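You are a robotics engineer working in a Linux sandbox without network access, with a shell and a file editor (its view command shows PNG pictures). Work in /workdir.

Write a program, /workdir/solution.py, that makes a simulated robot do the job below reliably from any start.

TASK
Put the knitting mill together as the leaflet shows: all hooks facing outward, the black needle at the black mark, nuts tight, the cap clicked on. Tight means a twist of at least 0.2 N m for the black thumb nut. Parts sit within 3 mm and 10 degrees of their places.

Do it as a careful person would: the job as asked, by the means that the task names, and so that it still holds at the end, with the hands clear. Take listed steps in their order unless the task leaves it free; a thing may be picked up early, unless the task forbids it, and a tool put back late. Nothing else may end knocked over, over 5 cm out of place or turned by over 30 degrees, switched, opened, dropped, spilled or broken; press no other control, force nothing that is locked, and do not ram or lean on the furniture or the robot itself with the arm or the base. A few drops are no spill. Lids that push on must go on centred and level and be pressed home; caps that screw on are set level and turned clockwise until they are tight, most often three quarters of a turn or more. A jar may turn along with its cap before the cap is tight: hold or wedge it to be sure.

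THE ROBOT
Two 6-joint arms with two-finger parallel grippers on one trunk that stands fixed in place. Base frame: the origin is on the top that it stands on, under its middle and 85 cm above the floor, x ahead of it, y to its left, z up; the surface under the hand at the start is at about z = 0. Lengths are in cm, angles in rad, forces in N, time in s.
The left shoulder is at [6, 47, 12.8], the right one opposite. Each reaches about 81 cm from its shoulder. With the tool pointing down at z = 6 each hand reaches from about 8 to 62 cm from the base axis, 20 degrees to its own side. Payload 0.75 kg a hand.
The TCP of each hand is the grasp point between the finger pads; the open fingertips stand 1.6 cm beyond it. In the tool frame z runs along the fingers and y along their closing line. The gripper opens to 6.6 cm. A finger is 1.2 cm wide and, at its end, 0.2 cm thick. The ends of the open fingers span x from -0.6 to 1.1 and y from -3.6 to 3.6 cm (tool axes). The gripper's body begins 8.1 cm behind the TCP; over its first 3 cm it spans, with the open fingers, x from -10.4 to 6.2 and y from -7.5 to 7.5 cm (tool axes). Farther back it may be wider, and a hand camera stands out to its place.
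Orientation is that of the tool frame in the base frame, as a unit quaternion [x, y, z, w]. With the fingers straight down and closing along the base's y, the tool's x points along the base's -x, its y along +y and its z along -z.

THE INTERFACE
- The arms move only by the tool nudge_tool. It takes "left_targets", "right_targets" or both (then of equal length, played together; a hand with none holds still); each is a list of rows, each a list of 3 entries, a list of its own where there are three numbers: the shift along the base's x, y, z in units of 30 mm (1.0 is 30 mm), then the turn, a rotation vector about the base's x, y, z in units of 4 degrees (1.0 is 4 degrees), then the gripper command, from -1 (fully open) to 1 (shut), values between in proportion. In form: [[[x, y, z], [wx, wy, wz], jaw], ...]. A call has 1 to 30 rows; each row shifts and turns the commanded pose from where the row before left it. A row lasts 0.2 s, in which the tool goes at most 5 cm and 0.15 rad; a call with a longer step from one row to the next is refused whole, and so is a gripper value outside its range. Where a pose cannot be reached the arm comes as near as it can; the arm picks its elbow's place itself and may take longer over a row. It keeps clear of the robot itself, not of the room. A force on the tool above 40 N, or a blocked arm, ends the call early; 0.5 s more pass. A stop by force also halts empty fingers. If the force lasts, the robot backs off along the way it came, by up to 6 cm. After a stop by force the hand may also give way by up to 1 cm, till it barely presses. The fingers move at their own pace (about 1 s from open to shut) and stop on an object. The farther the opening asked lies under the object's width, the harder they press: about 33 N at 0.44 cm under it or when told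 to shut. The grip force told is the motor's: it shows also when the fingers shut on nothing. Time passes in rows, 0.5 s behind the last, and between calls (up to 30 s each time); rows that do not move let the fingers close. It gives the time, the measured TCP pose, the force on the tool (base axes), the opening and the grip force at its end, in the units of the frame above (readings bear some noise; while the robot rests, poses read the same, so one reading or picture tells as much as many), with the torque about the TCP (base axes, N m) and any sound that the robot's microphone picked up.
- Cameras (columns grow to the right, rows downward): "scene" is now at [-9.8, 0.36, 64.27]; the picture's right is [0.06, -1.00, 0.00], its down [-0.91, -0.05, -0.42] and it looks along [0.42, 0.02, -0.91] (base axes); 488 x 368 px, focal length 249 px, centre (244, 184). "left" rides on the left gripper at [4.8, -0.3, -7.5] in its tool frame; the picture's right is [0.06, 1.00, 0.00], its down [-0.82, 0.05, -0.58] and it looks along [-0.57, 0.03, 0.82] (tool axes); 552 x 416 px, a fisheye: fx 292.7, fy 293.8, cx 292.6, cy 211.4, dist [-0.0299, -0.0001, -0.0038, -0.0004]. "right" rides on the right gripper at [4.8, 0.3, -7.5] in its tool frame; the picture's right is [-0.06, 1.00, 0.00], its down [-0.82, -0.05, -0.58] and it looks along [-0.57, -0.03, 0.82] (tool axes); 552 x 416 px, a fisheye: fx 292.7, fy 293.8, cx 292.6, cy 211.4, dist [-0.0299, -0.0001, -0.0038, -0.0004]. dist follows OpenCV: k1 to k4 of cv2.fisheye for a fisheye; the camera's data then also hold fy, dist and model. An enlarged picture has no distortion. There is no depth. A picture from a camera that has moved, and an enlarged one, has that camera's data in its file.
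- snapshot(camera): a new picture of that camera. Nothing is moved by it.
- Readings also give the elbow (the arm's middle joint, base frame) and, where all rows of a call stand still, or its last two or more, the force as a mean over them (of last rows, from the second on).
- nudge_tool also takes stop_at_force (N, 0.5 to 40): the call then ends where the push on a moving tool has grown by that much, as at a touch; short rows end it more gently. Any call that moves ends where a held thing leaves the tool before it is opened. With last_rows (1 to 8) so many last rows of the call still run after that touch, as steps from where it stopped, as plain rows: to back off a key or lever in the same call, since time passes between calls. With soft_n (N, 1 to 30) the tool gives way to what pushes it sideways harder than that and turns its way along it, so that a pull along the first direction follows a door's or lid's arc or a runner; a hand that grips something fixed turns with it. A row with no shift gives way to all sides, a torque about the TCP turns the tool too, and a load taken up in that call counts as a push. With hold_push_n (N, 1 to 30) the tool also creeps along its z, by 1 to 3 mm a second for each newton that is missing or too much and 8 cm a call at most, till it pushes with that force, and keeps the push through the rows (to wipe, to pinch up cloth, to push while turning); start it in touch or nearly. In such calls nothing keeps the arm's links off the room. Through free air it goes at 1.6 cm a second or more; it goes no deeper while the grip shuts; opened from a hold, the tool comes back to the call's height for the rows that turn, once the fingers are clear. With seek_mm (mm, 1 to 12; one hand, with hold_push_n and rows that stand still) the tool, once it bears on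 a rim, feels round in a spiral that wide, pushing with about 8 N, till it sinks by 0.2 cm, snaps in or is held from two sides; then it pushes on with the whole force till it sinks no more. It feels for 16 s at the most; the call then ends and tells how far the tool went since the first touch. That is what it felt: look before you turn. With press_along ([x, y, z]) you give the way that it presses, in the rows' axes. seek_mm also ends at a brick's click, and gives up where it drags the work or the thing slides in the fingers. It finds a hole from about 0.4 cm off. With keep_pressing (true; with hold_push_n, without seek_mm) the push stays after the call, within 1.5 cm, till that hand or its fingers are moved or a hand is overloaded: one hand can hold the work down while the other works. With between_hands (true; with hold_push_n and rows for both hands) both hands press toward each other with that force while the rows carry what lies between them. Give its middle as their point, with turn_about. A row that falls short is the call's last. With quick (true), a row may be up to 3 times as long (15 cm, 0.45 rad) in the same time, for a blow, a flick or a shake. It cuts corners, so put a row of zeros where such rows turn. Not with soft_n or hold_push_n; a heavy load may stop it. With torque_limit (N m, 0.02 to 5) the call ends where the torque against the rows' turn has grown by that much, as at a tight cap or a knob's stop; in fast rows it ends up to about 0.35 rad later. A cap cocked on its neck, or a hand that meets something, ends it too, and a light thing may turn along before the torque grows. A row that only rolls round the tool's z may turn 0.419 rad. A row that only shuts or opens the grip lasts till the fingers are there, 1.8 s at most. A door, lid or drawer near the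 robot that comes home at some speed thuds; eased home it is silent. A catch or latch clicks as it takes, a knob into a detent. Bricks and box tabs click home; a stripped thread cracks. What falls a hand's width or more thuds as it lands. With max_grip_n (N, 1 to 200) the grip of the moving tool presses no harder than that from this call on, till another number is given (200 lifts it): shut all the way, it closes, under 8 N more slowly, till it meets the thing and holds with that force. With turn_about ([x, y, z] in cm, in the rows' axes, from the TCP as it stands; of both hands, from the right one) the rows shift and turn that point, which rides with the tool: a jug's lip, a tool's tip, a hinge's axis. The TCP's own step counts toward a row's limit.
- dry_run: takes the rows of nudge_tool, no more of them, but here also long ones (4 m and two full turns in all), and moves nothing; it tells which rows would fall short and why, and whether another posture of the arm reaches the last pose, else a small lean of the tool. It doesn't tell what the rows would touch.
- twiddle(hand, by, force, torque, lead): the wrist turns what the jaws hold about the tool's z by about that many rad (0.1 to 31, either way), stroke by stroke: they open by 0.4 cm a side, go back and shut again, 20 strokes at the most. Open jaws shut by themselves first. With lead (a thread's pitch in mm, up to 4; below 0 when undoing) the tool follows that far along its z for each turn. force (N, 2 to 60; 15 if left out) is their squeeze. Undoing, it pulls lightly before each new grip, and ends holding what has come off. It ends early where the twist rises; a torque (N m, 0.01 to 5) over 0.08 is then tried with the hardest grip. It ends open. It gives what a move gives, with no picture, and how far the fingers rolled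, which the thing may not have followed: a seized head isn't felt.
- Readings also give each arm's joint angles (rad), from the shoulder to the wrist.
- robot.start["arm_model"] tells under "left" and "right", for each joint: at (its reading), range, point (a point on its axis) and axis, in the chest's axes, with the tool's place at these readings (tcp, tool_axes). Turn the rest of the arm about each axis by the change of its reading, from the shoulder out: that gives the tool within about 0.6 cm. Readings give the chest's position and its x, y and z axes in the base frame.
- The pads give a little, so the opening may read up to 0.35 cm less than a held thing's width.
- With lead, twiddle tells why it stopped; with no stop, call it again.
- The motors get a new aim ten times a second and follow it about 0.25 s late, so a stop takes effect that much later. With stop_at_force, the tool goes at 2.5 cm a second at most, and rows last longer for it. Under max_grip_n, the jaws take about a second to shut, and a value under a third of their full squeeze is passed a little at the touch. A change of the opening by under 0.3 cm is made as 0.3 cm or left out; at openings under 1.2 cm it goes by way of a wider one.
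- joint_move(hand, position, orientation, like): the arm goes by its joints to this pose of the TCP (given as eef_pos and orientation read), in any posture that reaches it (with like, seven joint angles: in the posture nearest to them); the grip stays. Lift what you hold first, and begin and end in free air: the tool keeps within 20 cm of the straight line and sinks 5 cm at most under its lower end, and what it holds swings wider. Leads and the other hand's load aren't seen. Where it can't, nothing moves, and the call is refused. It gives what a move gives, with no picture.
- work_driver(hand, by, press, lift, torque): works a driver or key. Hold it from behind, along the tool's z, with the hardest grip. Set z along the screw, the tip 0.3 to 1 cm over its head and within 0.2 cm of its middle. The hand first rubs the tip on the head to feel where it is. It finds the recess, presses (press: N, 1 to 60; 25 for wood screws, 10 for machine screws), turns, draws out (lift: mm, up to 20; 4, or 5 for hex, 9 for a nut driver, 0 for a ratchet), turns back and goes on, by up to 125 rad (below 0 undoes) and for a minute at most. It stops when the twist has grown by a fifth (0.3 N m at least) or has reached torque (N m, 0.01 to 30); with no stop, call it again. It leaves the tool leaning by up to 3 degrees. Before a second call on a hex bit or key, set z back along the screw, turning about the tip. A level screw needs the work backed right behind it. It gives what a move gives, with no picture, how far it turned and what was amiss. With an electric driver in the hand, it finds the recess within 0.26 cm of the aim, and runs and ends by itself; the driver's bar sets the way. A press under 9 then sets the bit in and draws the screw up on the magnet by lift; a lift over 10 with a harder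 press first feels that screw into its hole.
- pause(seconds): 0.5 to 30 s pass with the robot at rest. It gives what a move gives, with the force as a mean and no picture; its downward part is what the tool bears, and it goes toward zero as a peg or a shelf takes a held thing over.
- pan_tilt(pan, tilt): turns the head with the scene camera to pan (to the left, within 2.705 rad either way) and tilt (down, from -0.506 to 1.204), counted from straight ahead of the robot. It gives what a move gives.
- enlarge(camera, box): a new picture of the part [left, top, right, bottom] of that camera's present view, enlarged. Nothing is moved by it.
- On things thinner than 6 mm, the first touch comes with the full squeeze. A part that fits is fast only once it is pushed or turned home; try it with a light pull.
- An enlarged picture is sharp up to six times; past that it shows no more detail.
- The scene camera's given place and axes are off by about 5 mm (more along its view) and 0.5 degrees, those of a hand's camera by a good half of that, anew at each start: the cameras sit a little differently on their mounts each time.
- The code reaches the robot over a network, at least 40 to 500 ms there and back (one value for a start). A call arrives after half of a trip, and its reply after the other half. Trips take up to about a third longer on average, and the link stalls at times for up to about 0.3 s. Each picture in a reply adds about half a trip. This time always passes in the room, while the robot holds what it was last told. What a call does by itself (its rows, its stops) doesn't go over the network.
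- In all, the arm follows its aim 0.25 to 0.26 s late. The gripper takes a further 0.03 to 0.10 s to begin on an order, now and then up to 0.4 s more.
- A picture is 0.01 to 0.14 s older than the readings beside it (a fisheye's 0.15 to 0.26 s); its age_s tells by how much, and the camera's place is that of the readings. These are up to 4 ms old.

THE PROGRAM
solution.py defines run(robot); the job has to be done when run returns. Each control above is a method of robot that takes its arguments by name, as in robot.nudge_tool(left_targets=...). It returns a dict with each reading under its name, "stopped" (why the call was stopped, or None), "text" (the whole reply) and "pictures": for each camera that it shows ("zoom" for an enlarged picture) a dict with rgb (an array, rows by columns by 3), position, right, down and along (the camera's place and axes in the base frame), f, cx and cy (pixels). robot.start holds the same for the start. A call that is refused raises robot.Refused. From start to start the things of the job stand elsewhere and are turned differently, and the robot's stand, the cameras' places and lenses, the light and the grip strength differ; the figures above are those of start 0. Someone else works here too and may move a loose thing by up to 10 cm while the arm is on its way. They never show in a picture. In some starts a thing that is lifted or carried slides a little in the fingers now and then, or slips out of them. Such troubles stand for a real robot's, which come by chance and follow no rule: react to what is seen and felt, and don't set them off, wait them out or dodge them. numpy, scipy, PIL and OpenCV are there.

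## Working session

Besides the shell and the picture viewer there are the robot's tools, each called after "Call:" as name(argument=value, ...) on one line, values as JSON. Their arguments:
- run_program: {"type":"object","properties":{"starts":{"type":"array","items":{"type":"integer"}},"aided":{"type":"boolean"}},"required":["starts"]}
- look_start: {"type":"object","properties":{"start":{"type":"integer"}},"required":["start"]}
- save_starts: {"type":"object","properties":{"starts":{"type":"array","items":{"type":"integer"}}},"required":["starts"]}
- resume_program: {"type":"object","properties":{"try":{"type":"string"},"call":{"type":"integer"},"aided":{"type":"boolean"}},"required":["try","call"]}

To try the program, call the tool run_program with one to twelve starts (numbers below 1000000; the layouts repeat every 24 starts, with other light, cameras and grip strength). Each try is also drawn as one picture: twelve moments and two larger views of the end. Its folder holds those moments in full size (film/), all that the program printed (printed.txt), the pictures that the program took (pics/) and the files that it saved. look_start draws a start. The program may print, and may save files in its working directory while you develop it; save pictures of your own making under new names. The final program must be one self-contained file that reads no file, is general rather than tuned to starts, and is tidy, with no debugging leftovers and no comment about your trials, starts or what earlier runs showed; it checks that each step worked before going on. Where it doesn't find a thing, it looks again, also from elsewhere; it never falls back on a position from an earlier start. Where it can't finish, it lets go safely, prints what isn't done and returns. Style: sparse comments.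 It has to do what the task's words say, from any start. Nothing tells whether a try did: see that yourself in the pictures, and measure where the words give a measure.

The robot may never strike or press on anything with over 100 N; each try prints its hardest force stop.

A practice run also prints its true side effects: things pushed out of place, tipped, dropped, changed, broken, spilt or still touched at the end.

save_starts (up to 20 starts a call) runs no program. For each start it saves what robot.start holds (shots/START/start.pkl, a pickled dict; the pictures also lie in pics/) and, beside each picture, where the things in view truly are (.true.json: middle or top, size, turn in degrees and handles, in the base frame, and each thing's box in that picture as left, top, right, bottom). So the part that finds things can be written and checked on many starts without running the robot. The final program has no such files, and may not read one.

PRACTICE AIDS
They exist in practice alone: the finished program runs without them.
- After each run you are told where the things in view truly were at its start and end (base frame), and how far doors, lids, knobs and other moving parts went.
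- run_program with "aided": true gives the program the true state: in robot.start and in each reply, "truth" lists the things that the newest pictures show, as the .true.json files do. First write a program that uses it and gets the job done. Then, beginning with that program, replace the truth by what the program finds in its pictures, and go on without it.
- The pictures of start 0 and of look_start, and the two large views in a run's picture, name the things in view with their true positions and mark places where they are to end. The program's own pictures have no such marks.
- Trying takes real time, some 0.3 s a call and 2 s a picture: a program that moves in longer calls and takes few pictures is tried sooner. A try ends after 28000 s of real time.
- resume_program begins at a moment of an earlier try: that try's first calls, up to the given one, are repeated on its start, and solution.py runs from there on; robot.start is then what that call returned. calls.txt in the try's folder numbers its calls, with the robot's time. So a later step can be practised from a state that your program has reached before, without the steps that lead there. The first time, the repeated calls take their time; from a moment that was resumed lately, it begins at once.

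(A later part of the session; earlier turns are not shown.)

```bash
cd /workdir; cat src/f_bench.py src/g_plan.py
```

```text
# ---------------------------------------------------------------- the bench

class Piece:
    """A part on the bench; its holder is a rack, the mill or an arm."""

    def __init__(self, part, T, holder=None):
        self.part, self.T, self.holder = part, T, holder
        self.seat, self.sits, self.home, self.turned = None, False, False, 0.0

    @property
    def middle(self):
        return put(self.T, self.part.middle)


class Bench:
    """The robot with what it knows of the things before it."""

    def __init__(self, robot):
        self.robot, self.sounds = robot, []
        self.arms = Arm(robot, "left", self.sounds), Arm(robot, "right", self.sounds)
        self.mill, self.head_error, self.wide, self.board = None, np.eye(4), None, None
        self.holders, self.pieces, self.tried, self.parked, self.gain = [], [], [], set(), np.ones(3)

    def things(self, but=None, mill=True):
        return ([(MILL, self.mill)] * mill + self.holders
                + [(piece.part.shape, piece.T) for piece in self.pieces if piece is not but])

    def obstacles(self, but=None):
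        edges = [put(T, s.edges[:, 0]) for shape, T in self.things(but) + [self.board] for s in shape]
        return np.concatenate(edges + [put(self.mill, DRUM_TOP)])

    def ground(self, P):
        (board,), T = self.board
        return np.where(MILL[1].inset(put(inv(self.mill), P)) > 0, DECK, BOARD * (board.inset(put(inv(T), P)) > 0))

    def scene(self, around=None, zoom=3.0):
        if around is None:
            view = self.wide = View(self.robot.snapshot(camera="scene")["pictures"]["scene"], self.gain)
        else:
            reply = self.robot.enlarge(camera="scene", box=self.wide.box(around, zoom))
            view = View(reply["pictures"]["zoom"], self.gain)
        view.T = self.head_error @ view.T
        keep(view, "scene")  #D
        return view

    def balance(self, view):
        """The gains that give the board its usual colour in a view."""
        P = np.array([(x, y, BOARD) for x in np.arange(-9, 8, 0.5) for y in np.arange(-22, 22, 0.5)])
        P = put(self.mill, P[MILL[1].inset(P) < -1.5])
        rgb = view.sample(view.project(P[view.clear(P, self.things())])[None])[0]
        rgb = rgb[(np.ptp(rgb, axis=1) < 0.45 * rgb.max(1)) & (rgb.max(1) < 0.97)]
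        return GREY / np.median(rgb / rgb[:, 1:2], axis=0) if len(rgb) > 50 else np.ones(3)

    def park(self, *arms):
        for arm in arms:
            if arm not in self.parked:
                up = arm.aloft(arm.true(), max(arm.true()[2, 3], 19))
                arm.fly(*[up] * (up is not None), hand_pose([26, 32 * arm.sign, 26]))
                self.parked.add(arm)

    def route(self, arm, start, end, load=None, but=None):
        """Poses that lead from start to end, with load as points in the tool's frame.

        A load stays low on a short, clear way; otherwise the hand goes over everything.
        """
        P = self.obstacles(but)
        low = at_height(start, max(start[2, 3], end[2, 3]))
        hop = gap(low, end)
        if load is not None and norm(hop[:3]) < 12 and norm(hop[3:]) < 20 * DEG and arm.reaches(low):
            hull = [Solid(load, "", step=9)]
            if all(room(raised(moved(low, s * hop), -1), arm.width, P, hull) > 0.6 for s in np.linspace(0, 1, 16)):
                say("  low route")  #D
                return [low, end]
        run = end[:2, 3] - start[:2, 3]
        share = np.clip((P[:, :2] - start[:2, 3]) @ run / (run @ run + 1e-6), 0, 1)
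        aside = np.linalg.norm(P[:, :2] - start[:2, 3] - share[:, None] * run, axis=1)
        body = np.concatenate([s.corners for s in fingers(OPEN) + PALM] + [load] * (load is not None))
        top = P[aside < 15, 2].max(initial=BOARD) + 1.5
        ways = [arm.aloft(T, max(T[2, 3], top - (body @ T[2, :3]).min())) for T in (start, end)]
        if any(T is None for T in ways):
            raise Trouble(f"the {arm.side} hand cannot rise high enough")
        return ways + [end]

    def travel(self, arm, end, load=None, but=None):
        self.park(*(other for other in self.arms if other is not arm))
        self.parked.discard(arm)
        arm.fly(*self.route(arm, arm.true(), end, load, but))

    def bases(self):
        """Rough poses of the pink base in a new picture from the head."""
        wide = self.scene()
        for blob in blobs(ndimage.binary_closing(wide.mask("pink") > 0.5, iterations=2), 300)[:3]:
            (x, y), sides, angle = cv2.minAreaRect(wide.on_plane(blob, DECK)[:, :2].astype(np.float32))
            if 14 < min(sides) < 22 and 20 < max(sides) < 30:
                yield pose([x, y, 0], rot(Z * (angle + 90 * (sides[0] > sides[1])) * DEG))

    def find_mill(self):
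        for arm in self.arms:
            up = arm.aloft(arm.true(), min(arm.true()[2, 3] + 7, 39))
            if up is not None:
                arm.fly(up, arm.aloft(hand_pose([33, 30 * arm.sign, 0]), min(up[2, 3], 37)))
            self.park(arm)
        for pan, down in ((0, 1.15), (0, 0.95), (0.6, 1.1), (-0.6, 1.1)):
            self.robot.pan_tilt(pan=pan, tilt=down)
            for base in self.bases():
                view = self.scene(put(base, 4 * Z), 3.2)
                guess = spot_drum(view, heading(base[:3, 0]))
                if guess is None:
                    continue
                guess = min((guess, guess @ spin(np.pi)),
                            key=lambda T: view.sample(view.project(put(T, MARK))[None]).mean())
                fit = Fit([view], MILL, guess, spread(1.5, 0.7), reaches=(6, 4, 2.5, 2))
                if fit.share > 0.3:
                    self.mill = level(fit.T)
                    self.head_error = self.mill @ inv(fit.T)
                    self.wide.T = self.head_error @ self.wide.T
                    self.gain = self.balance(self.wide)
                    self.scene()
                    return
        raise Trouble("the mill's base is not to be seen")

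    def track_mill(self):
        """Follows the mill, with all that sits on it, if it has shifted."""
        self.park(*self.arms)
        riders, back = [piece for piece in self.pieces if piece.holder is MILL], inv(self.mill)
        for base in [self.mill, *self.bases()]:
            base = base @ spin(np.pi * (base[:3, 0] @ self.mill[:3, 0] < 0))
            fit = Fit([self.scene(put(base, 4 * Z), 3.2)], MILL, base, spread([0.5, 0.5, 0.01], [0.02, 0.02, 2]),
                      [(piece.part.shape, base @ back @ piece.T) for piece in riders], (9, 6, 4, 2.5, 2))
            say("  track %.2f" % fit.share, rel(self.mill, fit.T))  #D
            if fit.share > 0.3:
                self.mill = level(fit.T)
                for piece in riders:
                    piece.T = self.mill @ back @ piece.T
                return
        raise Trouble("the mill's base is not to be seen")

    def review(self):
        """Forgets the pieces that the head's camera no longer shows on the mill."""
        view = self.scene(put(self.mill, 5 * Z), 3.5)
        for piece in [piece for piece in self.pieces if piece.holder is MILL]:
            fit = best_fit([view], piece.part, [piece.T], spread(0.12, 1.5), self.things(piece))
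            say("  review", piece.part.name, "%.2f %.2f" % (fit.cover, fit.score), wrel(piece.T, fit.T))  #D
            if fit.cover < (0.25 if "black" in piece.part.colours else 0.1 if piece.part is BLUE else 0.05):
                self.pieces.remove(piece)

    def missing(self, part):
        return sum(seat.part is part for seat in SEATS) - sum(piece.part is part for piece in self.pieces)

    def survey(self):
        """Notes the board, its holders and every loose part that the head's camera shows."""
        self.board = spot_board(self.wide, self.mill), self.mill
        racks, block = spot_holders(self.wide, self.board[0], self.mill)
        self.holders = [(BLOCK, block)] * (block is not None)
        self.pieces = [piece for piece in self.pieces if piece.holder is MILL]
        for guess in racks:
            fit, needles = read_rack(self.scene(put(guess, 3 * Z), 4), guess)
            say("  rack %.2f" % fit.share, fit.T[:2, 3], "".join(p.name[2] for p, _ in needles))  #D
            if fit.share > 0.12:
                self.holders.append((RACK, fit.T))
                self.pieces += [Piece(part, T, RACK) for part, T in needles]
        for part in (YELLOW, TEAL, CRANK, RED, ORANGE, GREEN, THUMB_NUT, BLACK, BLUE):
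            if self.missing(part) > 0:
                self.spot(self.wide, self.scene, part, self.missing(part))
        for p in self.pieces: p.holder is None and say(p.part.name, rel(self.mill @ pose([-24, 0, 0]), p.T))  #D

    def search(self, part):
        """Looks for a part more closely, and then from the hands."""
        self.park(*self.arms)
        for x, y in itertools.product((24, 4, 42), (0, 22, -22, 42, -42)):
            if self.spot(self.scene([x, y, BOARD], 3.5), self.scene, part, 1):
                return True
        lookouts = (26, 20, -90), (18, 6, -45), (36, 6, -135), (12, 22, -90)
        for arm, (x, y, yaw) in itertools.product(self.arms, lookouts):
            self.travel(arm, hand_pose([x, y * arm.sign, 19], yaw * arm.sign))
            if self.spot(arm.look(), arm.look, part, 1):
                return True
        return False

    def spot(self, view, enlarge, part, wanted):
        """Adds the pieces of a kind that a view shows, each checked in an enlargement."""
        found = 0
        for rough in candidates(view, part, self.things(), 0.05, ())[:wanted + 4]:
            middle = put(rough[0], part.middle)
            close = enlarge(middle, np.clip(110 / part.radius / view.scale(middle), 1.4, 6))
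            for starts in candidates(close, part, self.things())[:2]:
                fit = self.fit_loose(close, part, starts, self.things())
                say("  spot", part.name, "%.2f" % fit.score, put(fit.T, part.middle))  #D
                shown = close.shows(close.project(put(fit.T, part.corners))).mean()
                if fit.score > 0.62 and shown > 0.7 and found < wanted:
                    self.pieces.append(Piece(part, self.set_down(close, part, fit.T, self.things(), 25).T))
                    found += 1
            if found == wanted:
                break
        return found

    def fit_loose(self, view, part, starts, others, shift=1.0):
        def prior(T):
            return spread([shift, shift, 0.5], [3, 3, 10 if part.yaws(T) else 0.1], pivot=T[:3, :3] @ part.middle)

        return max((best_fit([view], part, [T], prior(T), others) for T in starts), key=lambda fit: fit.score)

    def set_down(self, view, part, T, others, doubt):
        """Fits a part again as one that lies flat, if it lies on one level and leans by less than doubt degrees."""
        P = put(T, part.corners)
        levels = self.ground(P[P[:, 2] < P[:, 2].min() + 0.45 + 0.1 * part.radius])
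        rest = max(part.rests, key=lambda rest: rest[2, :3] @ T[2, :3])
        free = self.fit_loose(view, part, [T], others, 0.3)
        corners, ray = put(free.T, part.corners), put(free.T, part.middle) - view.T[:3, 3]
        free.T = moved(free.T, ray / ray[2] * max(0, np.percentile(self.ground(corners) - corners[:, 2], 90)))
        if abs(levels - np.median(levels)).mean() > 0.1 or rest[2, :3] @ T[2, :3] < np.cos(doubt * DEG):
            return free
        flat = spin(rotvec(T[:3, :3] @ rest[:3, :3].T)[2]) @ raised(rest, np.median(levels) - BOARD)
        middle = view.on_plane(view.project(put(T, part.middle)), put(flat, part.middle)[2])
        flat = moved(flat, middle - put(flat, part.middle))
        prior = spread([0.5, 0.5, 0.05], [0.7, 0.7, 5 if part.yaws(flat) else 0.1], pivot=flat[:3, :3] @ part.middle)
        fit = best_fit([view], part, [flat], prior, others)
        return fit if fit.score > free.score - (0.07 if part.radius > 3 else 0.15) else free

    def see_mill(self, arm, *views, rough=False, learn=True):
        """Sharpens the arm's calibration on the mill in its views; gives the mill's pose as they show it."""
        guess = spot_drum(views[0], heading(self.mill[:3, 0])) if rough else self.mill
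        if guess is None:
            return None
        others = self.things(mill=False)
        fit = Fit(views, MILL, guess, spread(1, 3) if rough else spread(0.4, 1.5), others,
                  (4, 2.5, 2) if rough else (9, 6, 4, 2.5, 2))
        say("   mill %.2f n %d" % (fit.share, fit.count), rel(self.mill, fit.T))  #D
        if fit.count < 80 or fit.share < 0.25:
            return None
        if not learn:
            return fit.T
        before = views[0].T
        arm.calibrate(views[0], fit, self.mill)
        for view in views:
            arm.place(view)
        return Fit(views, MILL, self.mill, spread(0.08, 0.15), others, (2.5, 2), views[0].T @ inv(before) @ fit.T).T

    def calibrate(self, arm):
        s, gains = arm.sign, []
        self.parked.discard(arm)
        stands = [((0, 7, 21), -90, 0), ((-2, 4, 18), 0, 0), ((3, 4, 17), -160, 0), ((0, 6, 15), -90, -10),
                  ((-4, 2, 14), 40, 10), ((-10, 22, 16), -60, 20), ((-12, 12, 16), -40, 15)]
        for (x, y, z), yaw, lean in stands:
            arm.fly(hand_pose(self.mill[:3, 3] + [x, s * y, z], s * yaw, lean))
            view = arm.look()
            if len(gains) < 2:
                arm.see_fingers(view)
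            if self.see_mill(arm, view, rough=len(gains) < 3) is not None:
                gains.append(self.balance(view))
            keep(view, "calib", arm)  #D
        self.park(arm)
        if len(gains) < 4:
            raise Trouble(f"the {arm.side} camera does not show the mill well enough")
        arm.gain = arm.gain * np.median(gains, axis=0)
        say("  gain", arm.gain, self.gain)  #D


# ---------------------------------------------------------------- planning

HOVER = 3.5


class Plan:
    """Which arm takes a piece by which grasp, where it lies and where it goes."""

    def __init__(self, cost, arm, piece, grasp, start, seat, turn):
        self.cost, self.arm, self.piece, self.grasp = cost, arm, piece, grasp
        self.start, self.seat, self.turn = start, seat, turn

    def repeats(self, other):
        off = gap(self.start @ self.grasp.T, other.start @ other.grasp.T)
        return self.arm is other.arm and norm(off[:3]) < 1 and norm(off[3:]) < 10 * DEG


def room(tool, opening, points, load=()):
    """The least gap between the points and the hand with its load."""
    solids = [*fingers(round(opening, 1)), *PALM, *load]
    lowest = min(put(tool, s.corners)[:, 2].min() for s in solids)
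    local = put(inv(tool), points[points[:, 2] > lowest])
    gaps = [2.0]
    for solid in solids:
        near = local[((local > solid.corners.min(0) - 1) & (local < solid.corners.max(0) + 1)).all(1)]
        gaps += [-solid.depth(near).max()] if len(near) else []
    return min(gaps)


def stance_cost(bench, arm, tool, opening, rise, points):
    """What speaks against the hand being at a pose and rising from it; infinite if it cannot."""
    if tool[2, 2] > -0.3 or abs(tool[2, 1]) > 0.72:
        return np.inf
    tips = put(tool, np.concatenate([s.corners for s in fingers(round(opening, 1))]))
    palm = put(tool, np.concatenate([s.corners for s in PALM]))
    sunk = (bench.ground(tips) - tips[:, 2]).max()
    if sunk > 0.35 or (palm[:, 2] - bench.ground(palm)).min() < 1.2:
        return np.inf
    gap_left = room(tool, opening, points)
    q = arm.angles(tool) if gap_left > -0.15 else None
    high = None if q is None else arm.angles(raised(tool, rise))
    if high is None:
        return np.inf
    margin = min((np.minimum(a - arm.limits[:, 0], arm.limits[:, 1] - a)).min() for a in (q, high))
    return (12 * max(0, 0.55 - gap_left) ** 2 + 15 * max(0, 0.1 - gap_left) + 8 * max(0, sunk)
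            + 3 * max(0, 0.15 - margin) + 0.15 * abs(q[5]) + 4 * max(0, tool[2, 2] + 0.62) + 8 * tool[2, 1] ** 2
            + 0.4 * abs(q[3]) + 0.04 * max(0, norm(tool[:2, 3] - arm.points[0, :2]) - 42))


def planner(bench, piece, seats):
    """A function that gives all ways to carry the piece from a pose to one of the seats, the best first."""
    part, points = piece.part, bench.obstacles(piece)
    own = np.concatenate([s.edges[:, 0] for s in part.shape])
    grasps = [grasp for grasp in part.grasps if seats and not (grasp.play and seats[0].entry)
              and room(grasp.T, grasp.width + grasp.play + 0.3, own) >= -0.05]

    def around(T):
        return points[np.linalg.norm(points - put(T, part.middle), axis=1) < 24]

    near = {seat: around(bench.mill @ seat.T) for seat in seats}

    @functools.cache
    def best_place(grasp, arm):
        places = []
        for seat, turn in itertools.product(seats, part.turns):
            tool = raised(bench.mill @ seat.T @ turn @ grasp.T, seat.release)
            rise = seat.entry + seat.lookout + 0.5 - seat.release
            places.append((seat.cost + stance_cost(bench, arm, tool, grasp.width + 0.7, rise, near[seat]), seat, turn))
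        return min(places, key=lambda place: place[0])

    def plans(start):
        found, beside = [], around(start)
        for grasp, arm in itertools.product(grasps, bench.arms):
            picks = sorted(((stance_cost(bench, arm, T @ grasp.T, grasp.opening, HOVER, beside), T)
                            for T in start @ part.turns), key=lambda pick: pick[0])
            if picks[0][0] < np.inf:
                more, seat, turn = best_place(grasp, arm)
                found += [Plan(grasp.cost + cost + more, arm, piece, grasp, T, seat, turn)
                          for cost, T in picks[:3] if cost + more < np.inf]
        for plan in found:
            plan.cost += 0.6 * sum(map(plan.repeats, bench.tried))
        return sorted(found, key=lambda plan: plan.cost)

    return plans


def clearings(bench, piece, rest):
    """Poses, in the mill's frame, in which a piece can rest like that on an empty part of the board."""
    points = put(inv(bench.mill), bench.obstacles(piece))
    points = points[points[:, 2] > BOARD + 0.1, :2]
    rest = moved(rest, -put(rest, piece.part.middle) * [1, 1, 0])
    for xs, ys in ((range(-6, 6), range(18, 30)), (range(-6, 6), range(-29, -17)), (range(-14, -11), range(-4, 5))):
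        free, x, y = max((np.linalg.norm(points - (x, y), axis=1).min(), x, y) for x in xs for y in ys)
        for yaw in range(0, piece.part.yaws(rest) or 1, 45) if free > piece.part.radius else ():
            yield pose([x, y, 0], rot(Z * yaw * DEG)) @ rest


def straight(piece, seat):
    """The seat, if the piece may go there at once; a tipped counter is stood up first, to show its window."""
    return [] if piece.part is ORANGE and tilt(piece.T) > 45 * DEG else [seat]


def stands(bench, piece):
    """Where a part that lies on its side can be stood up for a new grip; one on its head is turned half way."""
    if piece.part in (CRANK, ORANGE) and tilt(piece.T) > 45 * DEG:
        rest = piece.part.rests[1 if tilt(piece.T) > 135 * DEG else 0]
        return [Seat(piece.part, T, 0.0, 0.1, holder=None) for T in clearings(bench, piece, rest)]
    if piece.part is GREEN and piece.holder is not MILL:
        socket = SEATS[-1]
        return [Seat(GREEN, socket.T @ key, socket.entry, 0.0, socket.landmark, socket.lookout, cost=2)
                for key in GREEN.keys[1:]]
    if piece.part not in (BLUE, BLACK) or piece.holder is RACK:
        return []
    holes = [T @ pose([0, y, 0]) for shape, T in bench.holders if shape is RACK for y in RACK_HOLES]
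    empty = [T for T in holes if all(norm(other.T[:3, 3] - T[:3, 3]) > 1 for other in bench.pieces)]
    return [Seat(piece.part, inv(bench.mill) @ T @ key, 2.0, cost=2, holder=RACK)
            for T in empty for key in piece.part.keys]


def free_spots(bench, piece, seat):
    """Places on the board where a piece can be laid so that further grips get it to its seat."""
    rest = max(piece.part.rests, key=lambda rest: rest[2, :3] @ piece.T[2, :3])
    if piece.part in (BLUE, BLACK, GREEN) and rest is piece.part.rests[0]:
        return []  # it would topple
    onward = planner(bench, piece, straight(piece, seat) + stands(bench, piece))
    return [Seat(piece.part, T, 0.0, 0.1, cost=3 + plan.cost, holder=None) for T in clearings(bench, piece, rest)
            for plan in onward(bench.mill @ T)[:1]]
```

```bash
cd /workdir; cat src/e_find.py src/d_arm.py
```

```text
# ---------------------------------------------------------------- finding things

def blobs(mask, least):
    labels = ndimage.label(mask)[0]
    found = [np.argwhere(labels[s] == i + 1)[:, ::-1] + (s[1].start, s[0].start)
             for i, s in enumerate(ndimage.find_objects(labels))]
    return sorted((b for b in found if len(b) >= least), key=len, reverse=True)


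def circle(P):
    fit = np.linalg.lstsq(np.c_[2 * P[:, :2], np.ones(len(P))], (P[:, :2] ** 2).sum(1), rcond=None)[0]
    return fit[:2], float(np.sqrt(abs(fit[2] + fit[:2] @ fit[:2])))


def spot_drum(view, yaw):
    """The mill's pose from the slots in a view, turned by less than 15 degrees from yaw."""
    light = cv2.GaussianBlur(view.rgb.min(2), (0, 0), 0.7)
    top = SLOTS[0][2, 3]
    best = []
    for level in np.percentile(light, 98.5) * np.array([0.85, 0.75, 0.65]):
        white = (light > level) & (likeness("white", view.rgb) > 0.2)
        for ring in blobs(white, 400)[:5]:
            mask = np.zeros_like(white)
            mask[ring[:, 1], ring[:, 0]] = True
            spots = []
            for b in blobs(ndimage.binary_fill_holes(mask) & ~mask, 6):
                size = np.ptp(view.on_plane(b, top), axis=0).max()
                if 0.3 < size < 1.4 and light[b[:, 1], b[:, 0]].mean() < 0.8 * level:
                    spots.append(b.mean(0))
            while len(spots) > max(5, len(best)):
                P = view.on_plane(np.array(spots), top)
                middle, radius = circle(P)
                off = abs(np.linalg.norm(P[:, :2] - middle, axis=1) - radius)
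                if off.max() < 0.25 and 4 < radius < 5.7:
                    best = spots
                    break
                spots.pop(off.argmax())
    if not best:
        return None
    P = view.on_plane(np.array(best), top)
    middle = circle(P)[0]
    angles = np.arctan2(*(P[:, :2] - middle).T[::-1]) - yaw
    twist = np.angle(np.exp(12j * angles).sum()) / 12
    slots = np.array([SLOTS[k % 12][:3, 3] for k in np.round((angles - twist) / (30 * DEG)).astype(int)])
    guess = pose([*middle, 0], rot(Z * (yaw + twist)))
    prior = np.linalg.cholesky(spread(2, 5)).T * 0.3
    d = least_squares(lambda d: np.r_[(view.project(put(moved(guess, d), slots)) - best).ravel(), prior @ d],
                      np.zeros(6), loss="soft_l1", f_scale=0.3).x
    return moved(guess, d)


class Patch:
    """A square of a view, thinned out, on which poses of a part are tried."""

    def __init__(self, view, part, middle, others):
        half = 1.25 * part.radius * view.scale(middle)
        steps = np.linspace(-half, half, 64)
        uv = (view.project(middle) + np.stack(np.meshgrid(steps, steps), -1)).reshape(-1, 2)
        self.view, self.part, self.uv = view, part, uv[view.shows(uv, 0)]
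        self.eye, self.rays = view.T[:3, 3], view.rays(self.uv)
        self.behind, known = cast(view.hands + list(others), self.eye, self.rays)
        x, y = self.uv.round().astype(int).T
        self.open = {colour: 1.0 * (np.where(known == "hole", "black", known) != colour) for colour in part.colours}
        self.seen = {colour: view.mask(colour)[y, x] * self.open[colour] for colour in part.colours}
        self.faint = dict(self.seen)
        if part is BLUE:  # washed-out blue counts too, except before the board and the clamp ring
            alike = np.isin(known, ("", "teal", "blue"))
            self.faint["blue"] = np.where(alike, self.seen["blue"], view.mask("bluish")[y, x])
        if part is CRANK:  # so does shaded white
            self.faint["white"] = np.maximum(self.seen["white"], view.mask("pale")[y, x] * self.open["white"])

    def drawn(self, T):
        depth, colours = cast([(self.part.shape, T)], self.eye, self.rays)
        return {c: (colours == c) & (depth < self.behind) for c in self.seen}

    def overlap(self, T):
        drawn = self.drawn(T)
        union = sum(np.maximum(self.open[c], 0.25) @ drawn[c] + self.seen[c] @ ~drawn[c] for c in drawn)
        return sum(self.faint[c] @ drawn[c] for c in drawn) / (union + 1)

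    def cover(self, T):
        drawn = self.drawn(T)
        return sum(self.faint[c] @ drawn[c] for c in drawn) / (sum(self.open[c] @ drawn[c] for c in drawn) + 1)

    def rated(self, T, floor, uv):
        """The overlap and pose of the part, turned as T, when it rests at that height and shows about uv."""
        T = raised(T, floor - put(T, self.part.corners)[:, 2].min())
        middle, colour = put(T, self.part.middle), self.part.colours[0]
        goal = self.view.on_plane(uv, middle[2])
        T = moved(T, goal - middle)
        for _ in range(2):
            drawn = self.drawn(T)[colour] & (self.open[colour] > 0)
            if drawn.any():
                T = moved(T, goal - self.view.on_plane(self.uv[drawn].mean(0), middle[2]))
        return self.overlap(T), T


def candidates(view, part, others, least=0.2, leans=(15, 30)):
    """Rough poses, the likeliest first, from blobs of the part's colour and size within the work area."""
    found, places, mask = [], [], view.mask(part.colours[0])
    for blob in blobs(ndimage.binary_closing(mask > 0.5, iterations=2), 5)[:40] + blobs(mask > 0.7, 8)[:20]:
        blob = blob[::len(blob) // 600 + 1]
        depth, known = cast(view.hands + others, view.T[:3, 3], view.rays(blob))
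        under = np.maximum(view.T[2, 3] + view.rays(blob)[:, 2] * depth, BOARD)
        new = np.where(known == "hole", "black", known) != part.colours[0]
        if new.sum() < 4:
            continue
        blob, floor = blob[new], np.percentile(under[new], 30)
        P = view.on_plane(blob, floor + 1)
        (x, y), radius = cv2.minEnclosingCircle(P[:, :2].astype(np.float32))
        if (not (0.3 < radius / part.radius < 1.7 and -8 < x < 55 and abs(y) < 55)
                or any(np.hypot(x - u, y - v) < 0.7 * r for u, v, r in places)):
            continue
        places.append((x, y, radius))
        patch, uv = Patch(view, part, np.array([x, y, floor + 1]), others), blob.mean(0)
        tried = [(*patch.rated(spin(yaw * DEG) @ rest, floor, uv), (way, yaw // 90))
                 for way, rest in enumerate(part.rests) for yaw in np.arange(0, part.yaws(rest) or 1, 12)]
        score, flat, _ = max(tried, key=lambda t: t[0])
        if score < 0.55 and part.radius > 3:
            tried += [(*patch.rated(pose(R=rot(radial(way * DEG) * lean * DEG)) @ flat, floor, uv), "leaning")
                      for lean in leans for way in range(0, 360, 30)]
        tried.sort(key=lambda t: -t[0])
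        rivals = [T for i, (score, T, kind) in enumerate(tried)
                  if i < 3 or (score > 0.8 * tried[0][0] and all(t[2] != kind for t in tried[:i]))]
        found.append((tried[0][0], rivals))
    return [poses for score, poses in sorted(found, key=lambda f: -f[0]) if score > least]


def best_fit(views, part, starts, prior, others, guess=None):
    """The fit, from any of the starts, that agrees best with the edges and colours; it gets a score."""
    middle = put(starts[0], part.middle)
    patch = Patch(views[0], part, middle, others)
    reach = np.clip(0.25 * views[0].scale(middle), 4, 12)
    fits = [Fit(views, part.shape, T if guess is None else guess, prior, others,
                (1.5 * reach, reach, 0.5 * reach + 1, 2.5, 2), T) for T in starts]
    for fit in fits:
        fit.score, fit.cover = 0.6 * patch.overlap(fit.T) + 0.4 * min(1, fit.share / 0.75), patch.cover(fit.T)
    return max(fits, key=lambda fit: fit.score)


GRID = np.arange(-55, 55, 0.25)


def from_above(view, z):
    """Points of a level plane and their colours."""
    ground = np.stack(np.meshgrid(GRID, GRID, [z], indexing="ij"), -1)[:, :, 0]
    return ground, view.sample(view.project(ground))


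def spot_board(view, mill):
    """The grey board that the mill stands on."""
    ground, rgb = from_above(view, BOARD)
    ground = ground[::2, ::2]
    grey = (rgb[..., 0] < 1.15 * rgb[..., 2])[::2, ::2] & (likeness("teal", rgb[::2, ::2]) < 0.5)
    eye = view.T[:3, 3]
    hidden = np.isfinite(cast([(MILL, mill)], eye, unit(ground.reshape(-1, 3) - eye))[0]).reshape(grey.shape)
    labels = ndimage.label(ndimage.binary_opening(grey & ~ndimage.binary_dilation(hidden), iterations=2))[0]
    near = labels[ndimage.binary_dilation(hidden, iterations=5)]
    P = put(inv(mill), ground[np.isin(labels, near[near > 0]) | (hidden & (near.max() == 0))])
    low, high = np.percentile(P, (0.2, 99.8), axis=0) + [[-0.6], [0.6]]
    return [Solid(box((low[0], high[0]), (low[1], high[1]), (0, BOARD)), "board", step=0.3, traced=False)]


def spot_holders(view, board, mill):
    """Rough poses of the wooden racks on the board, and of the wooden block with its dark hole."""
    ground, rgb = from_above(view, BOARD + 2)
    wood, light = likeness("wood", rgb), rgb.max(2)
    local = put(inv(mill), ground)
    free = (board[0].inset(local) > 1) & (MILL[1].inset(local) < -1)
    best, turn = np.zeros(wood.shape), np.zeros(wood.shape)
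    u, v = np.meshgrid(*[np.arange(-42, 43) * 0.25] * 2, indexing="ij")
    for angle in np.arange(-90, 90, 3) * DEG:
        across, along = u * np.cos(angle) + v * np.sin(angle), v * np.cos(angle) - u * np.sin(angle)
        kernels = ((abs(across - at) < half) & (abs(along) < 10.4) for at, half in ((0, 1.2), (-2.6, 0.6), (2.6, 0.6)))
        bar, left, right = (cv2.filter2D(wood, -1, k / k.sum()) for k in kernels)
        score = (bar - np.maximum(left, right)) * free
        turn[score > best] = angle
        best = np.maximum(best, score)
    racks = []
    while best.max() > 0.3 and len(racks) < 3:
        at = np.unravel_index(best.argmax(), best.shape)
        racks.append(pose(ground[at] - 2 * Z, rot(Z * turn[at])))
        free &= (abs(put(inv(racks[-1]), ground))[..., :2] > [4, 19]).any(-1)
        best *= free
    rim = np.pad(np.zeros((7, 7)), 1, constant_values=1 / 32)
    score = free * cv2.filter2D(wood, -1, rim) * (1 - cv2.blur(light, (3, 3)) / cv2.filter2D(light + 0.01, -1, rim))
    return racks, pose(ground.reshape(-1, 3)[score.argmax()] - 2 * Z, mill[:3, :3]) if score.max() > 0.2 else None


def read_rack(view, guess):
    """A rack's exact pose with the needles that stand in it."""

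    def shanks(T, heights):
        points = box((-0.2, 0.2), (-0.1, 0.1), heights)
        rgb = np.array([view.sample(view.project(put(T, points + Y * at))[None]).mean((0, 1))
                        for y in RACK_HOLES for at in (y, y - 1.8 * np.sign(y))])
        red, _, blue = (rgb[::2] / np.median(rgb[rgb[:, 0] >= np.median(rgb[:, 0])], axis=0)).T
        return np.maximum(blue - red, 1 - red), blue

    def needles(T):
        away = spin(np.pi * (T[0, 0] > 0))
        return [(BLUE if blue > 0.75 else BLACK, T @ pose([0, y, 0]) @ away)
                for y, contrast, blue in zip(RACK_HOLES, *shanks(T, (3.8, 4.2, 4.6))) if contrast > 0.3]

    rack = max((guess @ pose([x, y, 0]) for x in (0, -0.3, 0.3) for y in np.arange(-1.8, 1.8, 0.1)),
               key=lambda T: shanks(T, (2.0, 2.3))[0].sum())
    shape = RACK + [Solid(put(inv(rack) @ T, box((-0.4, 0.4), (-0.3, 0.3), (2, 5))), part.colours[0], step=0.08)
                    for part, T in needles(rack)]
    fit = Fit([view], shape, rack, spread([0.5, 0.5, 0.03], [0.1, 0.1, 2]), reaches=(7, 4, 2.5, 2))
    return fit, needles(fit.T)


# ---------------------------------------------------------------- the arms

FRICTION = np.array([2.5, 14, 4, 3, 3.5, 3]) * 1e-3  # rad by which a moving joint trails its command
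GIVE = np.array([1, 4, 1, 0, 0, 0]) * 1e-3  # rad by which it trails for each N m
USUAL_LOAD = np.array([0, 5, 3, 0, 0, 0])


class Arm:
    """One arm, moved in true poses.

    It learns two things as it works: how far the joints, the shoulder and the
    camera truly lie from their readings, and how far the joints trail their commands.
    """

    def __init__(self, robot, side, sounds):
        self.robot, self.side, self.sounds = robot, side, sounds
        start = robot.start
        model = start["arm_model"][side]
        chest = np.subtract(start[side + "_eef_pos"], model["tcp"])
        self.joints = [i for i, axis in enumerate(model["axis"]) if any(axis)]
        self.axes = unit(np.array(model["axis"])[self.joints])
        self.points = np.array(model["point"])[self.joints] + chest
        self.zero = np.array(model["at"])[self.joints]
        self.limits = np.array(model["range"])[self.joints] + [0.04, -0.04]
        self.limits[[2, 4], 0] = 0.42, 0.25  # clear of the stretched elbow and the straight wrist
        self.tip = pose(model["tcp"] + chest, Rotation.from_matrix(np.transpose(model["tool_axes"])).as_matrix())
        self.sign, self.spin = np.sign(self.points[0, 1]), np.sign(self.axes[5] @ self.tip[:3, 2])
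        self.note(start)
        self.whole, self.gain = View(start["pictures"][side]), np.ones(3)
        self.lens = inv(self.tip) @ self.whole.T
        self.jaw, self.drag = OPEN, [0.05]  # drag: the torques read while the wrist turned freely
        # joint offsets, give under load, shoulder's place, camera's shift and turn
        self.errors = np.zeros(21)
        self.error_prior = np.diag(np.r_[np.full(6, 3 * DEG), np.array([1, 1, 2, 8, 4, 1]) * 1e-3,
                                         0.8, 0.8, 0.25, np.full(3, 0.3), np.full(3, 0.4 * DEG)] ** -2.0)
        self.sightings = []
        # command's offset, sag under load, friction, friction under load, local rest
        self.lag = np.r_[np.zeros(12), FRICTION, np.zeros(12)]
        self.lag_cov = np.diag(np.r_[np.zeros(6), np.array([0, 1.5, 3, 6, 6, 0]) * 1e-3, FRICTION / 2,
                                     np.array([0, 1.5, 1.5, 0, 0, 0]) * 1e-3, np.full(6, 3e-3)] ** 2)
        self.anchor()

    def note(self, reply):
        """Takes the joint angles that agree best with all of the rounded readings."""
        self.reply, self.width = reply, reply[self.side + "_grip_width"]
        self.sounds += re.findall("snap|pop", str(reply.get("heard")))
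        told = pose(reply[self.side + "_eef_pos"], Rotation.from_quat(reply[self.side + "_orientation"]).as_matrix())
        q = (np.array(reply[self.side + "_joint angles"])[self.joints] / DEG).round(1) * DEG
        T, J, _ = self.chain(q)
        info = spread(0.015, 0.05)
        self.q = q + np.linalg.solve(J.T @ info @ J + np.eye(6) / (0.03 * DEG) ** 2, J.T @ info @ gap(T, told))

    def anchor(self, doubt=1.0):
        """Starts the record of the command anew, after a call that has moved it on its own."""
        self.command, self.aim = self.chain(self.q)[0], self.q
        self.lag[:6] = self.lag_cov[:6] = self.lag_cov[:, :6] = 0
        self.lag_cov[:6, :6] = np.linalg.inv(spread(0.6 * doubt, 0.7 * doubt))
        LAGLOG.append((self.side, "anchor", self.q, self.reply["text"][-300:]))  #D

    def chain(self, q):
        """The tool's pose, its Jacobian and a rough gravity torque at each joint."""
        T, axes, points = np.eye(4), [], []
        for axis, point, angle in zip(self.axes, self.points, q - self.zero):
            axes.append(T[:3, :3] @ axis)
            points.append(put(T, point))
            R = rot(axis * angle)
            T = T @ pose(point - R @ point, R)
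        T, axes, points = T @ self.tip, np.array(axes), np.array(points)
        mass = np.array([0, 0, 0.7, 0.6, 0.3, 0.8])
        lever = np.array([mass[j:] @ (points[j:] - points[j]) for j in range(6)])
        load = (np.cross(lever, -0.1 * Z) * axes).sum(1)
        return T, np.r_[np.cross(axes, T[:3, 3] - points).T, axes.T], load

    def solve(self, T, q):
        for _ in range(40):
            now, J, _ = self.chain(q)
            step = np.linalg.lstsq(J, gap(now, T), rcond=None)[0]
            q = q + step / max(1, abs(step).max() / 0.4)
            if abs(step).max() < 1e-4:
                return q
        return None

    def bent(self, q):
        return q + self.errors[:6] + self.errors[6:12] * (self.chain(q)[2] - USUAL_LOAD)

    def true(self, q=None):
        return moved(self.chain(self.bent(self.q if q is None else q))[0], self.errors[12:15])

    def mount(self):
        return moved(self.lens, self.errors[15:])

    def angles(self, T, near=None):
        """The readings at which the tool truly is at T, or None if that is out of reach."""
        if near is None:
            across = T[:2, 3] - self.points[0, :2]
            waist = heading(across) * self.axes[0, 2]
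            near = np.array([waist, 0, 1.5, 0, 1.6, 0])
            turned = self.chain(near)[0]
            near[5] = heading(turned[:3, :3].T @ T[:3, 0]) * (self.chain(near)[1][3:, 5] @ turned[:3, 2])
        goal = self.solve(moved(T, -self.errors[12:15]), near)
        if goal is None:
            return None
        q = 2 * goal - self.bent(goal)
        q = wrap(q + goal - self.bent(q))
        return q if (q > self.limits[:, 0]).all() and (q < self.limits[:, 1]).all() else None

    def reaches(self, *poses):
        return all(self.angles(T) is not None for T in poses)

    def aloft(self, T, z):
        """The pose at that height, leaning outward as far as the wrist needs it to."""
        T = at_height(T, z)
        axis = unit(np.cross(T[:3, 3] - self.points[0], Z))
        for lean in range(0, 50, 5):
            leaning = moved(T, np.r_[0, 0, 0, axis * lean * DEG])
            if self.reaches(leaning):
                return leaning
        return None

    def meets_robot(self, *targets):
        """Whether the robot's shoulder or post is in the way to the last target, or close to it."""
        qs = self.path(targets, 3)
        shoulder, post = (unit((p - targets[-1][:3, 3]) * [1, 1, 0]) for p in (self.points[0], 0))
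        qs = [qs[i] for i in np.linspace(0, len(qs) - 1, 16).round().astype(int)[1:]]
        poses = [self.command] + [self.chain(q + self.trail(q, np.zeros(6)) @ self.lag)[0] for q in qs]
        rows = [self.row(gap(a, b)) for a, b in zip(poses, poses[1:])]
        rows += [self.row(np.r_[shift, 0, 0, 0]) for shift in (shoulder, 0.6 * post - shoulder)]
        return "fall short" in self.robot.dry_run(**{self.side + "_targets": rows})["text"]

    def trail(self, q, way):
        T, J, load = self.chain(q)
        offset = np.linalg.inv(J)
        return np.c_[offset[:, :3], offset[:, 3:] @ T[:3, :3], np.diag(load), np.diag(way),
                     np.diag(way * (abs(load) - 5)), np.eye(6)]

    def path(self, targets, speed):
        qs, T0 = [self.q], self.true()
        for T1 in targets:
            q0, q1 = qs[-1], self.angles(T1)
            if q1 is None:
                raise Trouble(f"the {self.side} hand cannot reach {T1[:3, 3].round(1)}")
            turn = abs(q1 - q0)
            count = int(max(norm(gap(T0, T1)[:3]) / speed, (turn[5] + turn[0]) / 0.1 if turn[5] > 0.3 else 0,
                            norm(gap(T0, T1)[3:]) / 0.1, turn[:5].max() / 0.13)) + 1
            for s in np.arange(1, count + 1) / count:
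                blend = q0 + s * (q1 - q0)
                T = pose(T0[:3, 3] + s * (T1[:3, 3] - T0[:3, 3]), self.true(blend)[:3, :3])
                q = self.angles(T, blend)
                qs.append(blend if q is None else q)
            T0 = T1
        return qs

    def row(self, d=np.zeros(6)):
        return [(d[:3] / 3).tolist(), (d[3:] / (4 * DEG)).tolist(), float(np.clip(1 - 2 * self.jaw / OPEN, -1, 1))]

    def send(self, rows, **options):
        for i in range(0, len(rows), 30):
            try:
                self.note(self.robot.nudge_tool(**{self.side + "_targets": rows[i:i + 30]}, **options))
            except self.robot.Refused as refusal:
                self.anchor()
                raise Trouble(f"a move was refused: {refusal}") from refusal
            self.reply.get("heard") and say("   HEARD", self.reply["heard"])  #D
            if self.reply["stopped"] or "as far as" in self.reply["text"]:
                self.anchor(0.3 if "now the measured" in self.reply["text"] else 1)
                return False
        return True

    def go(self, *targets, speed=3.0, free=True, still=1, push=0.0):
        """Moves along straight lines, pushing down with push N; tells whether the call ran through."""
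        qs = self.path(targets, speed)
        centre = self.trail(self.q, np.zeros(6)) @ self.lag
        band = self.trail(self.q, np.ones(6)) @ self.lag - centre
        way = np.clip((self.aim - self.q - centre) / np.maximum(band, 1e-3), -1, 1)
        rows, edge, driven = [], self.q, np.zeros(6, bool)
        for q in qs[1:]:
            going = abs(q - edge) > 5e-4
            way, edge, driven = np.where(going, np.sign(q - edge), way), np.where(going, q, edge), driven | going
            self.aim = q + self.trail(q, way) @ self.lag - GIVE * self.chain(q)[1][2] * push / 100
            T = self.chain(self.aim)[0]
            d = gap(self.command, T)
            parts = int(max(norm(d[:3]) / 4.9, norm(d[3:]) / 0.148)) + 1
            rows += [self.row(d / parts)] * parts
            self.command = T
        before = self.q
        LAGLOG.append((self.side, self.q, qs, self.aim, way, driven, free))  #D
        if not self.send(rows + [self.row()] * still):
            return False
        LAGLOG[-1] += (self.q,)  #D
        if free:
            self.learn_lag(self.trail(self.q, way)[driven], (self.aim - self.q)[driven], norm(self.q[:5] - before[:5]))
        return True

    def fly(self, *targets):
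        if not self.go(*targets, still=3):
            raise Trouble(f"the {self.side} arm was stopped on its way: {self.reply['stopped']}")

    def learn_lag(self, H, seen, travel):
        self.lag_cov[24:, 24:] += np.eye(6) * (0.5e-3 ** 2 + 4e-3 ** 2 * min(travel, 1))
        gain = self.lag_cov @ H.T @ np.linalg.inv(H @ self.lag_cov @ H.T + np.eye(len(H)) * 1.6e-3 ** 2)
        self.lag = self.lag + gain @ (seen - H @ self.lag)
        self.lag_cov = self.lag_cov - gain @ H @ self.lag_cov

    def sink(self, T, start, within, points=((0, 0, 1.2),), tries=5):
        """Comes down to T from start above it, correcting until the tool's points are in line."""
        for height in [start] + [0.0] * tries:
            sunk = min(0.0, self.true()[2, 3] - 0.05 - T[2, 3] - height)
            if not self.go(raised(T, height + max(sunk, -0.2 - height)), speed=1.0, still=2):
                raise Trouble(f"the {self.side} hand met something on its way down")
            miss = put(self.true(), points) - put(T, points)
            say("    sink", height, (miss * 10).round(1).tolist(), rel(T, self.true())[3:])  #D
            if height == 0 and np.linalg.norm(miss[:, :2], axis=1).max() < within and abs(miss[:, 2].mean()) < 0.25:
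                return True
        return False

    def ease(self):
        """Takes the command back to where friction alone holds the arm."""
        self.aim = self.q + self.trail(self.q, np.zeros(6)) @ self.lag
        T = self.chain(self.aim)[0]
        d, self.command = gap(self.command, T), T
        self.send([self.row(d / 2)] * 2)

    def roll(self, angle, step=0.4, still=0, **options):
        """Turns the last joint alone, clockwise as seen from the wrist; tells whether the call ran through."""
        count = int(abs(angle) / step) + 1
        axis = self.command[:3, :3] @ rot(-self.lag[3:6]) @ Z
        d = np.r_[0, 0, 0, axis * angle / count]
        self.command = moved(self.command, d * count)
        self.aim = self.aim + np.eye(6)[5] * angle * self.spin
        return self.send([self.row(d)] * count + [self.row()] * still, **options)

    def grip(self, width, force=None):
        self.jaw = width
        self.send([self.row()], **({} if force is None else {"max_grip_n": force}))
        return self.width

    def look(self, around=None, zoom=4.0):
        """A picture from the hand's camera, enlarged about some points if they leave room for that."""
        self.whole.T = self.true() @ self.mount()
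        box = None if around is None else self.whole.box(around, zoom)
        if box is None or box[2] - box[0] > 0.75 * self.whole.size[0]:
            view = View(self.robot.snapshot(camera=self.side)["pictures"][self.side], self.gain)
        else:
            view = View(self.robot.enlarge(camera=self.side, box=box)["pictures"]["zoom"], self.gain)
        view.q, view.fingers = self.q, fingers(self.width)
        return self.place(view)

    def place(self, view):
        view.tool = self.true(view.q)
        view.T = view.tool @ self.mount()
        view.hands = [(view.fingers, view.tool)]
        return view

    def see_fingers(self, *views):
        """Learns from the fingers' outline where the camera sits on the hand."""
        view = views[0]
        for v in views:
            v.hands = []
        fit = Fit(views, view.fingers, view.tool, spread(0.4, 0.4), reaches=(24, 16, 9, 5, 3, 2))
        if fit.share > 0.35:
            turn = np.kron(np.eye(2), view.tool[:3, :3])
            cov = np.linalg.inv(turn.T @ fit.info @ turn + spread(5, 20)) + np.linalg.inv(spread(0.03, 0.2))
            self.sightings.append((None, inv(view.T) @ fit.T, np.linalg.inv(cov), np.eye(4)))
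            self.refit()
        for v in views:
            self.place(v)
        return fit

    def calibrate(self, view, fit, mill):
        """Takes in where a picture showed the mill."""
        lever = np.eye(6)
        lever[:3, 3:] = np.cross(np.eye(3), fit.T[:3, 3] - view.T[:3, 3]).T
        cov = np.linalg.inv(fit.info + spread(5, 20)) + lever @ np.linalg.inv(spread(0.02, 0.06)) @ lever.T
        self.sightings.append((view.q, inv(view.T) @ fit.T, np.linalg.inv(cov), mill))
        self.refit()
        self.place(view)

    def refit(self):
        for _ in range(3):
            H, pull = self.error_prior.copy(), -self.error_prior @ self.errors
            for q, seen, info, place in self.sightings:
                tool, J = np.eye(4), np.zeros((6, 15))
                if q is not None:
                    tool, joints = self.true(q), self.chain(self.bent(q))[1]
                eye = tool @ self.mount()
                there, R = eye @ seen, tool[:3, :3]
                if q is not None:
                    joints[:3] += np.cross(joints[3:].T, there[:3, 3] - tool[:3, 3]).T
                    J = np.c_[joints, joints * (self.chain(q)[2] - USUAL_LOAD), np.eye(6, 3)]
                J = np.c_[J, np.r_[R, 0 * R], np.r_[np.cross(R.T, there[:3, 3] - eye[:3, 3]).T, R]]
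                miss = gap(there, place)
                info = info / (1 + miss @ info @ miss / 30)
                H, pull = H + J.T @ info @ J, pull + J.T @ info @ miss
            self.errors = self.errors + np.linalg.solve(H, pull)
```

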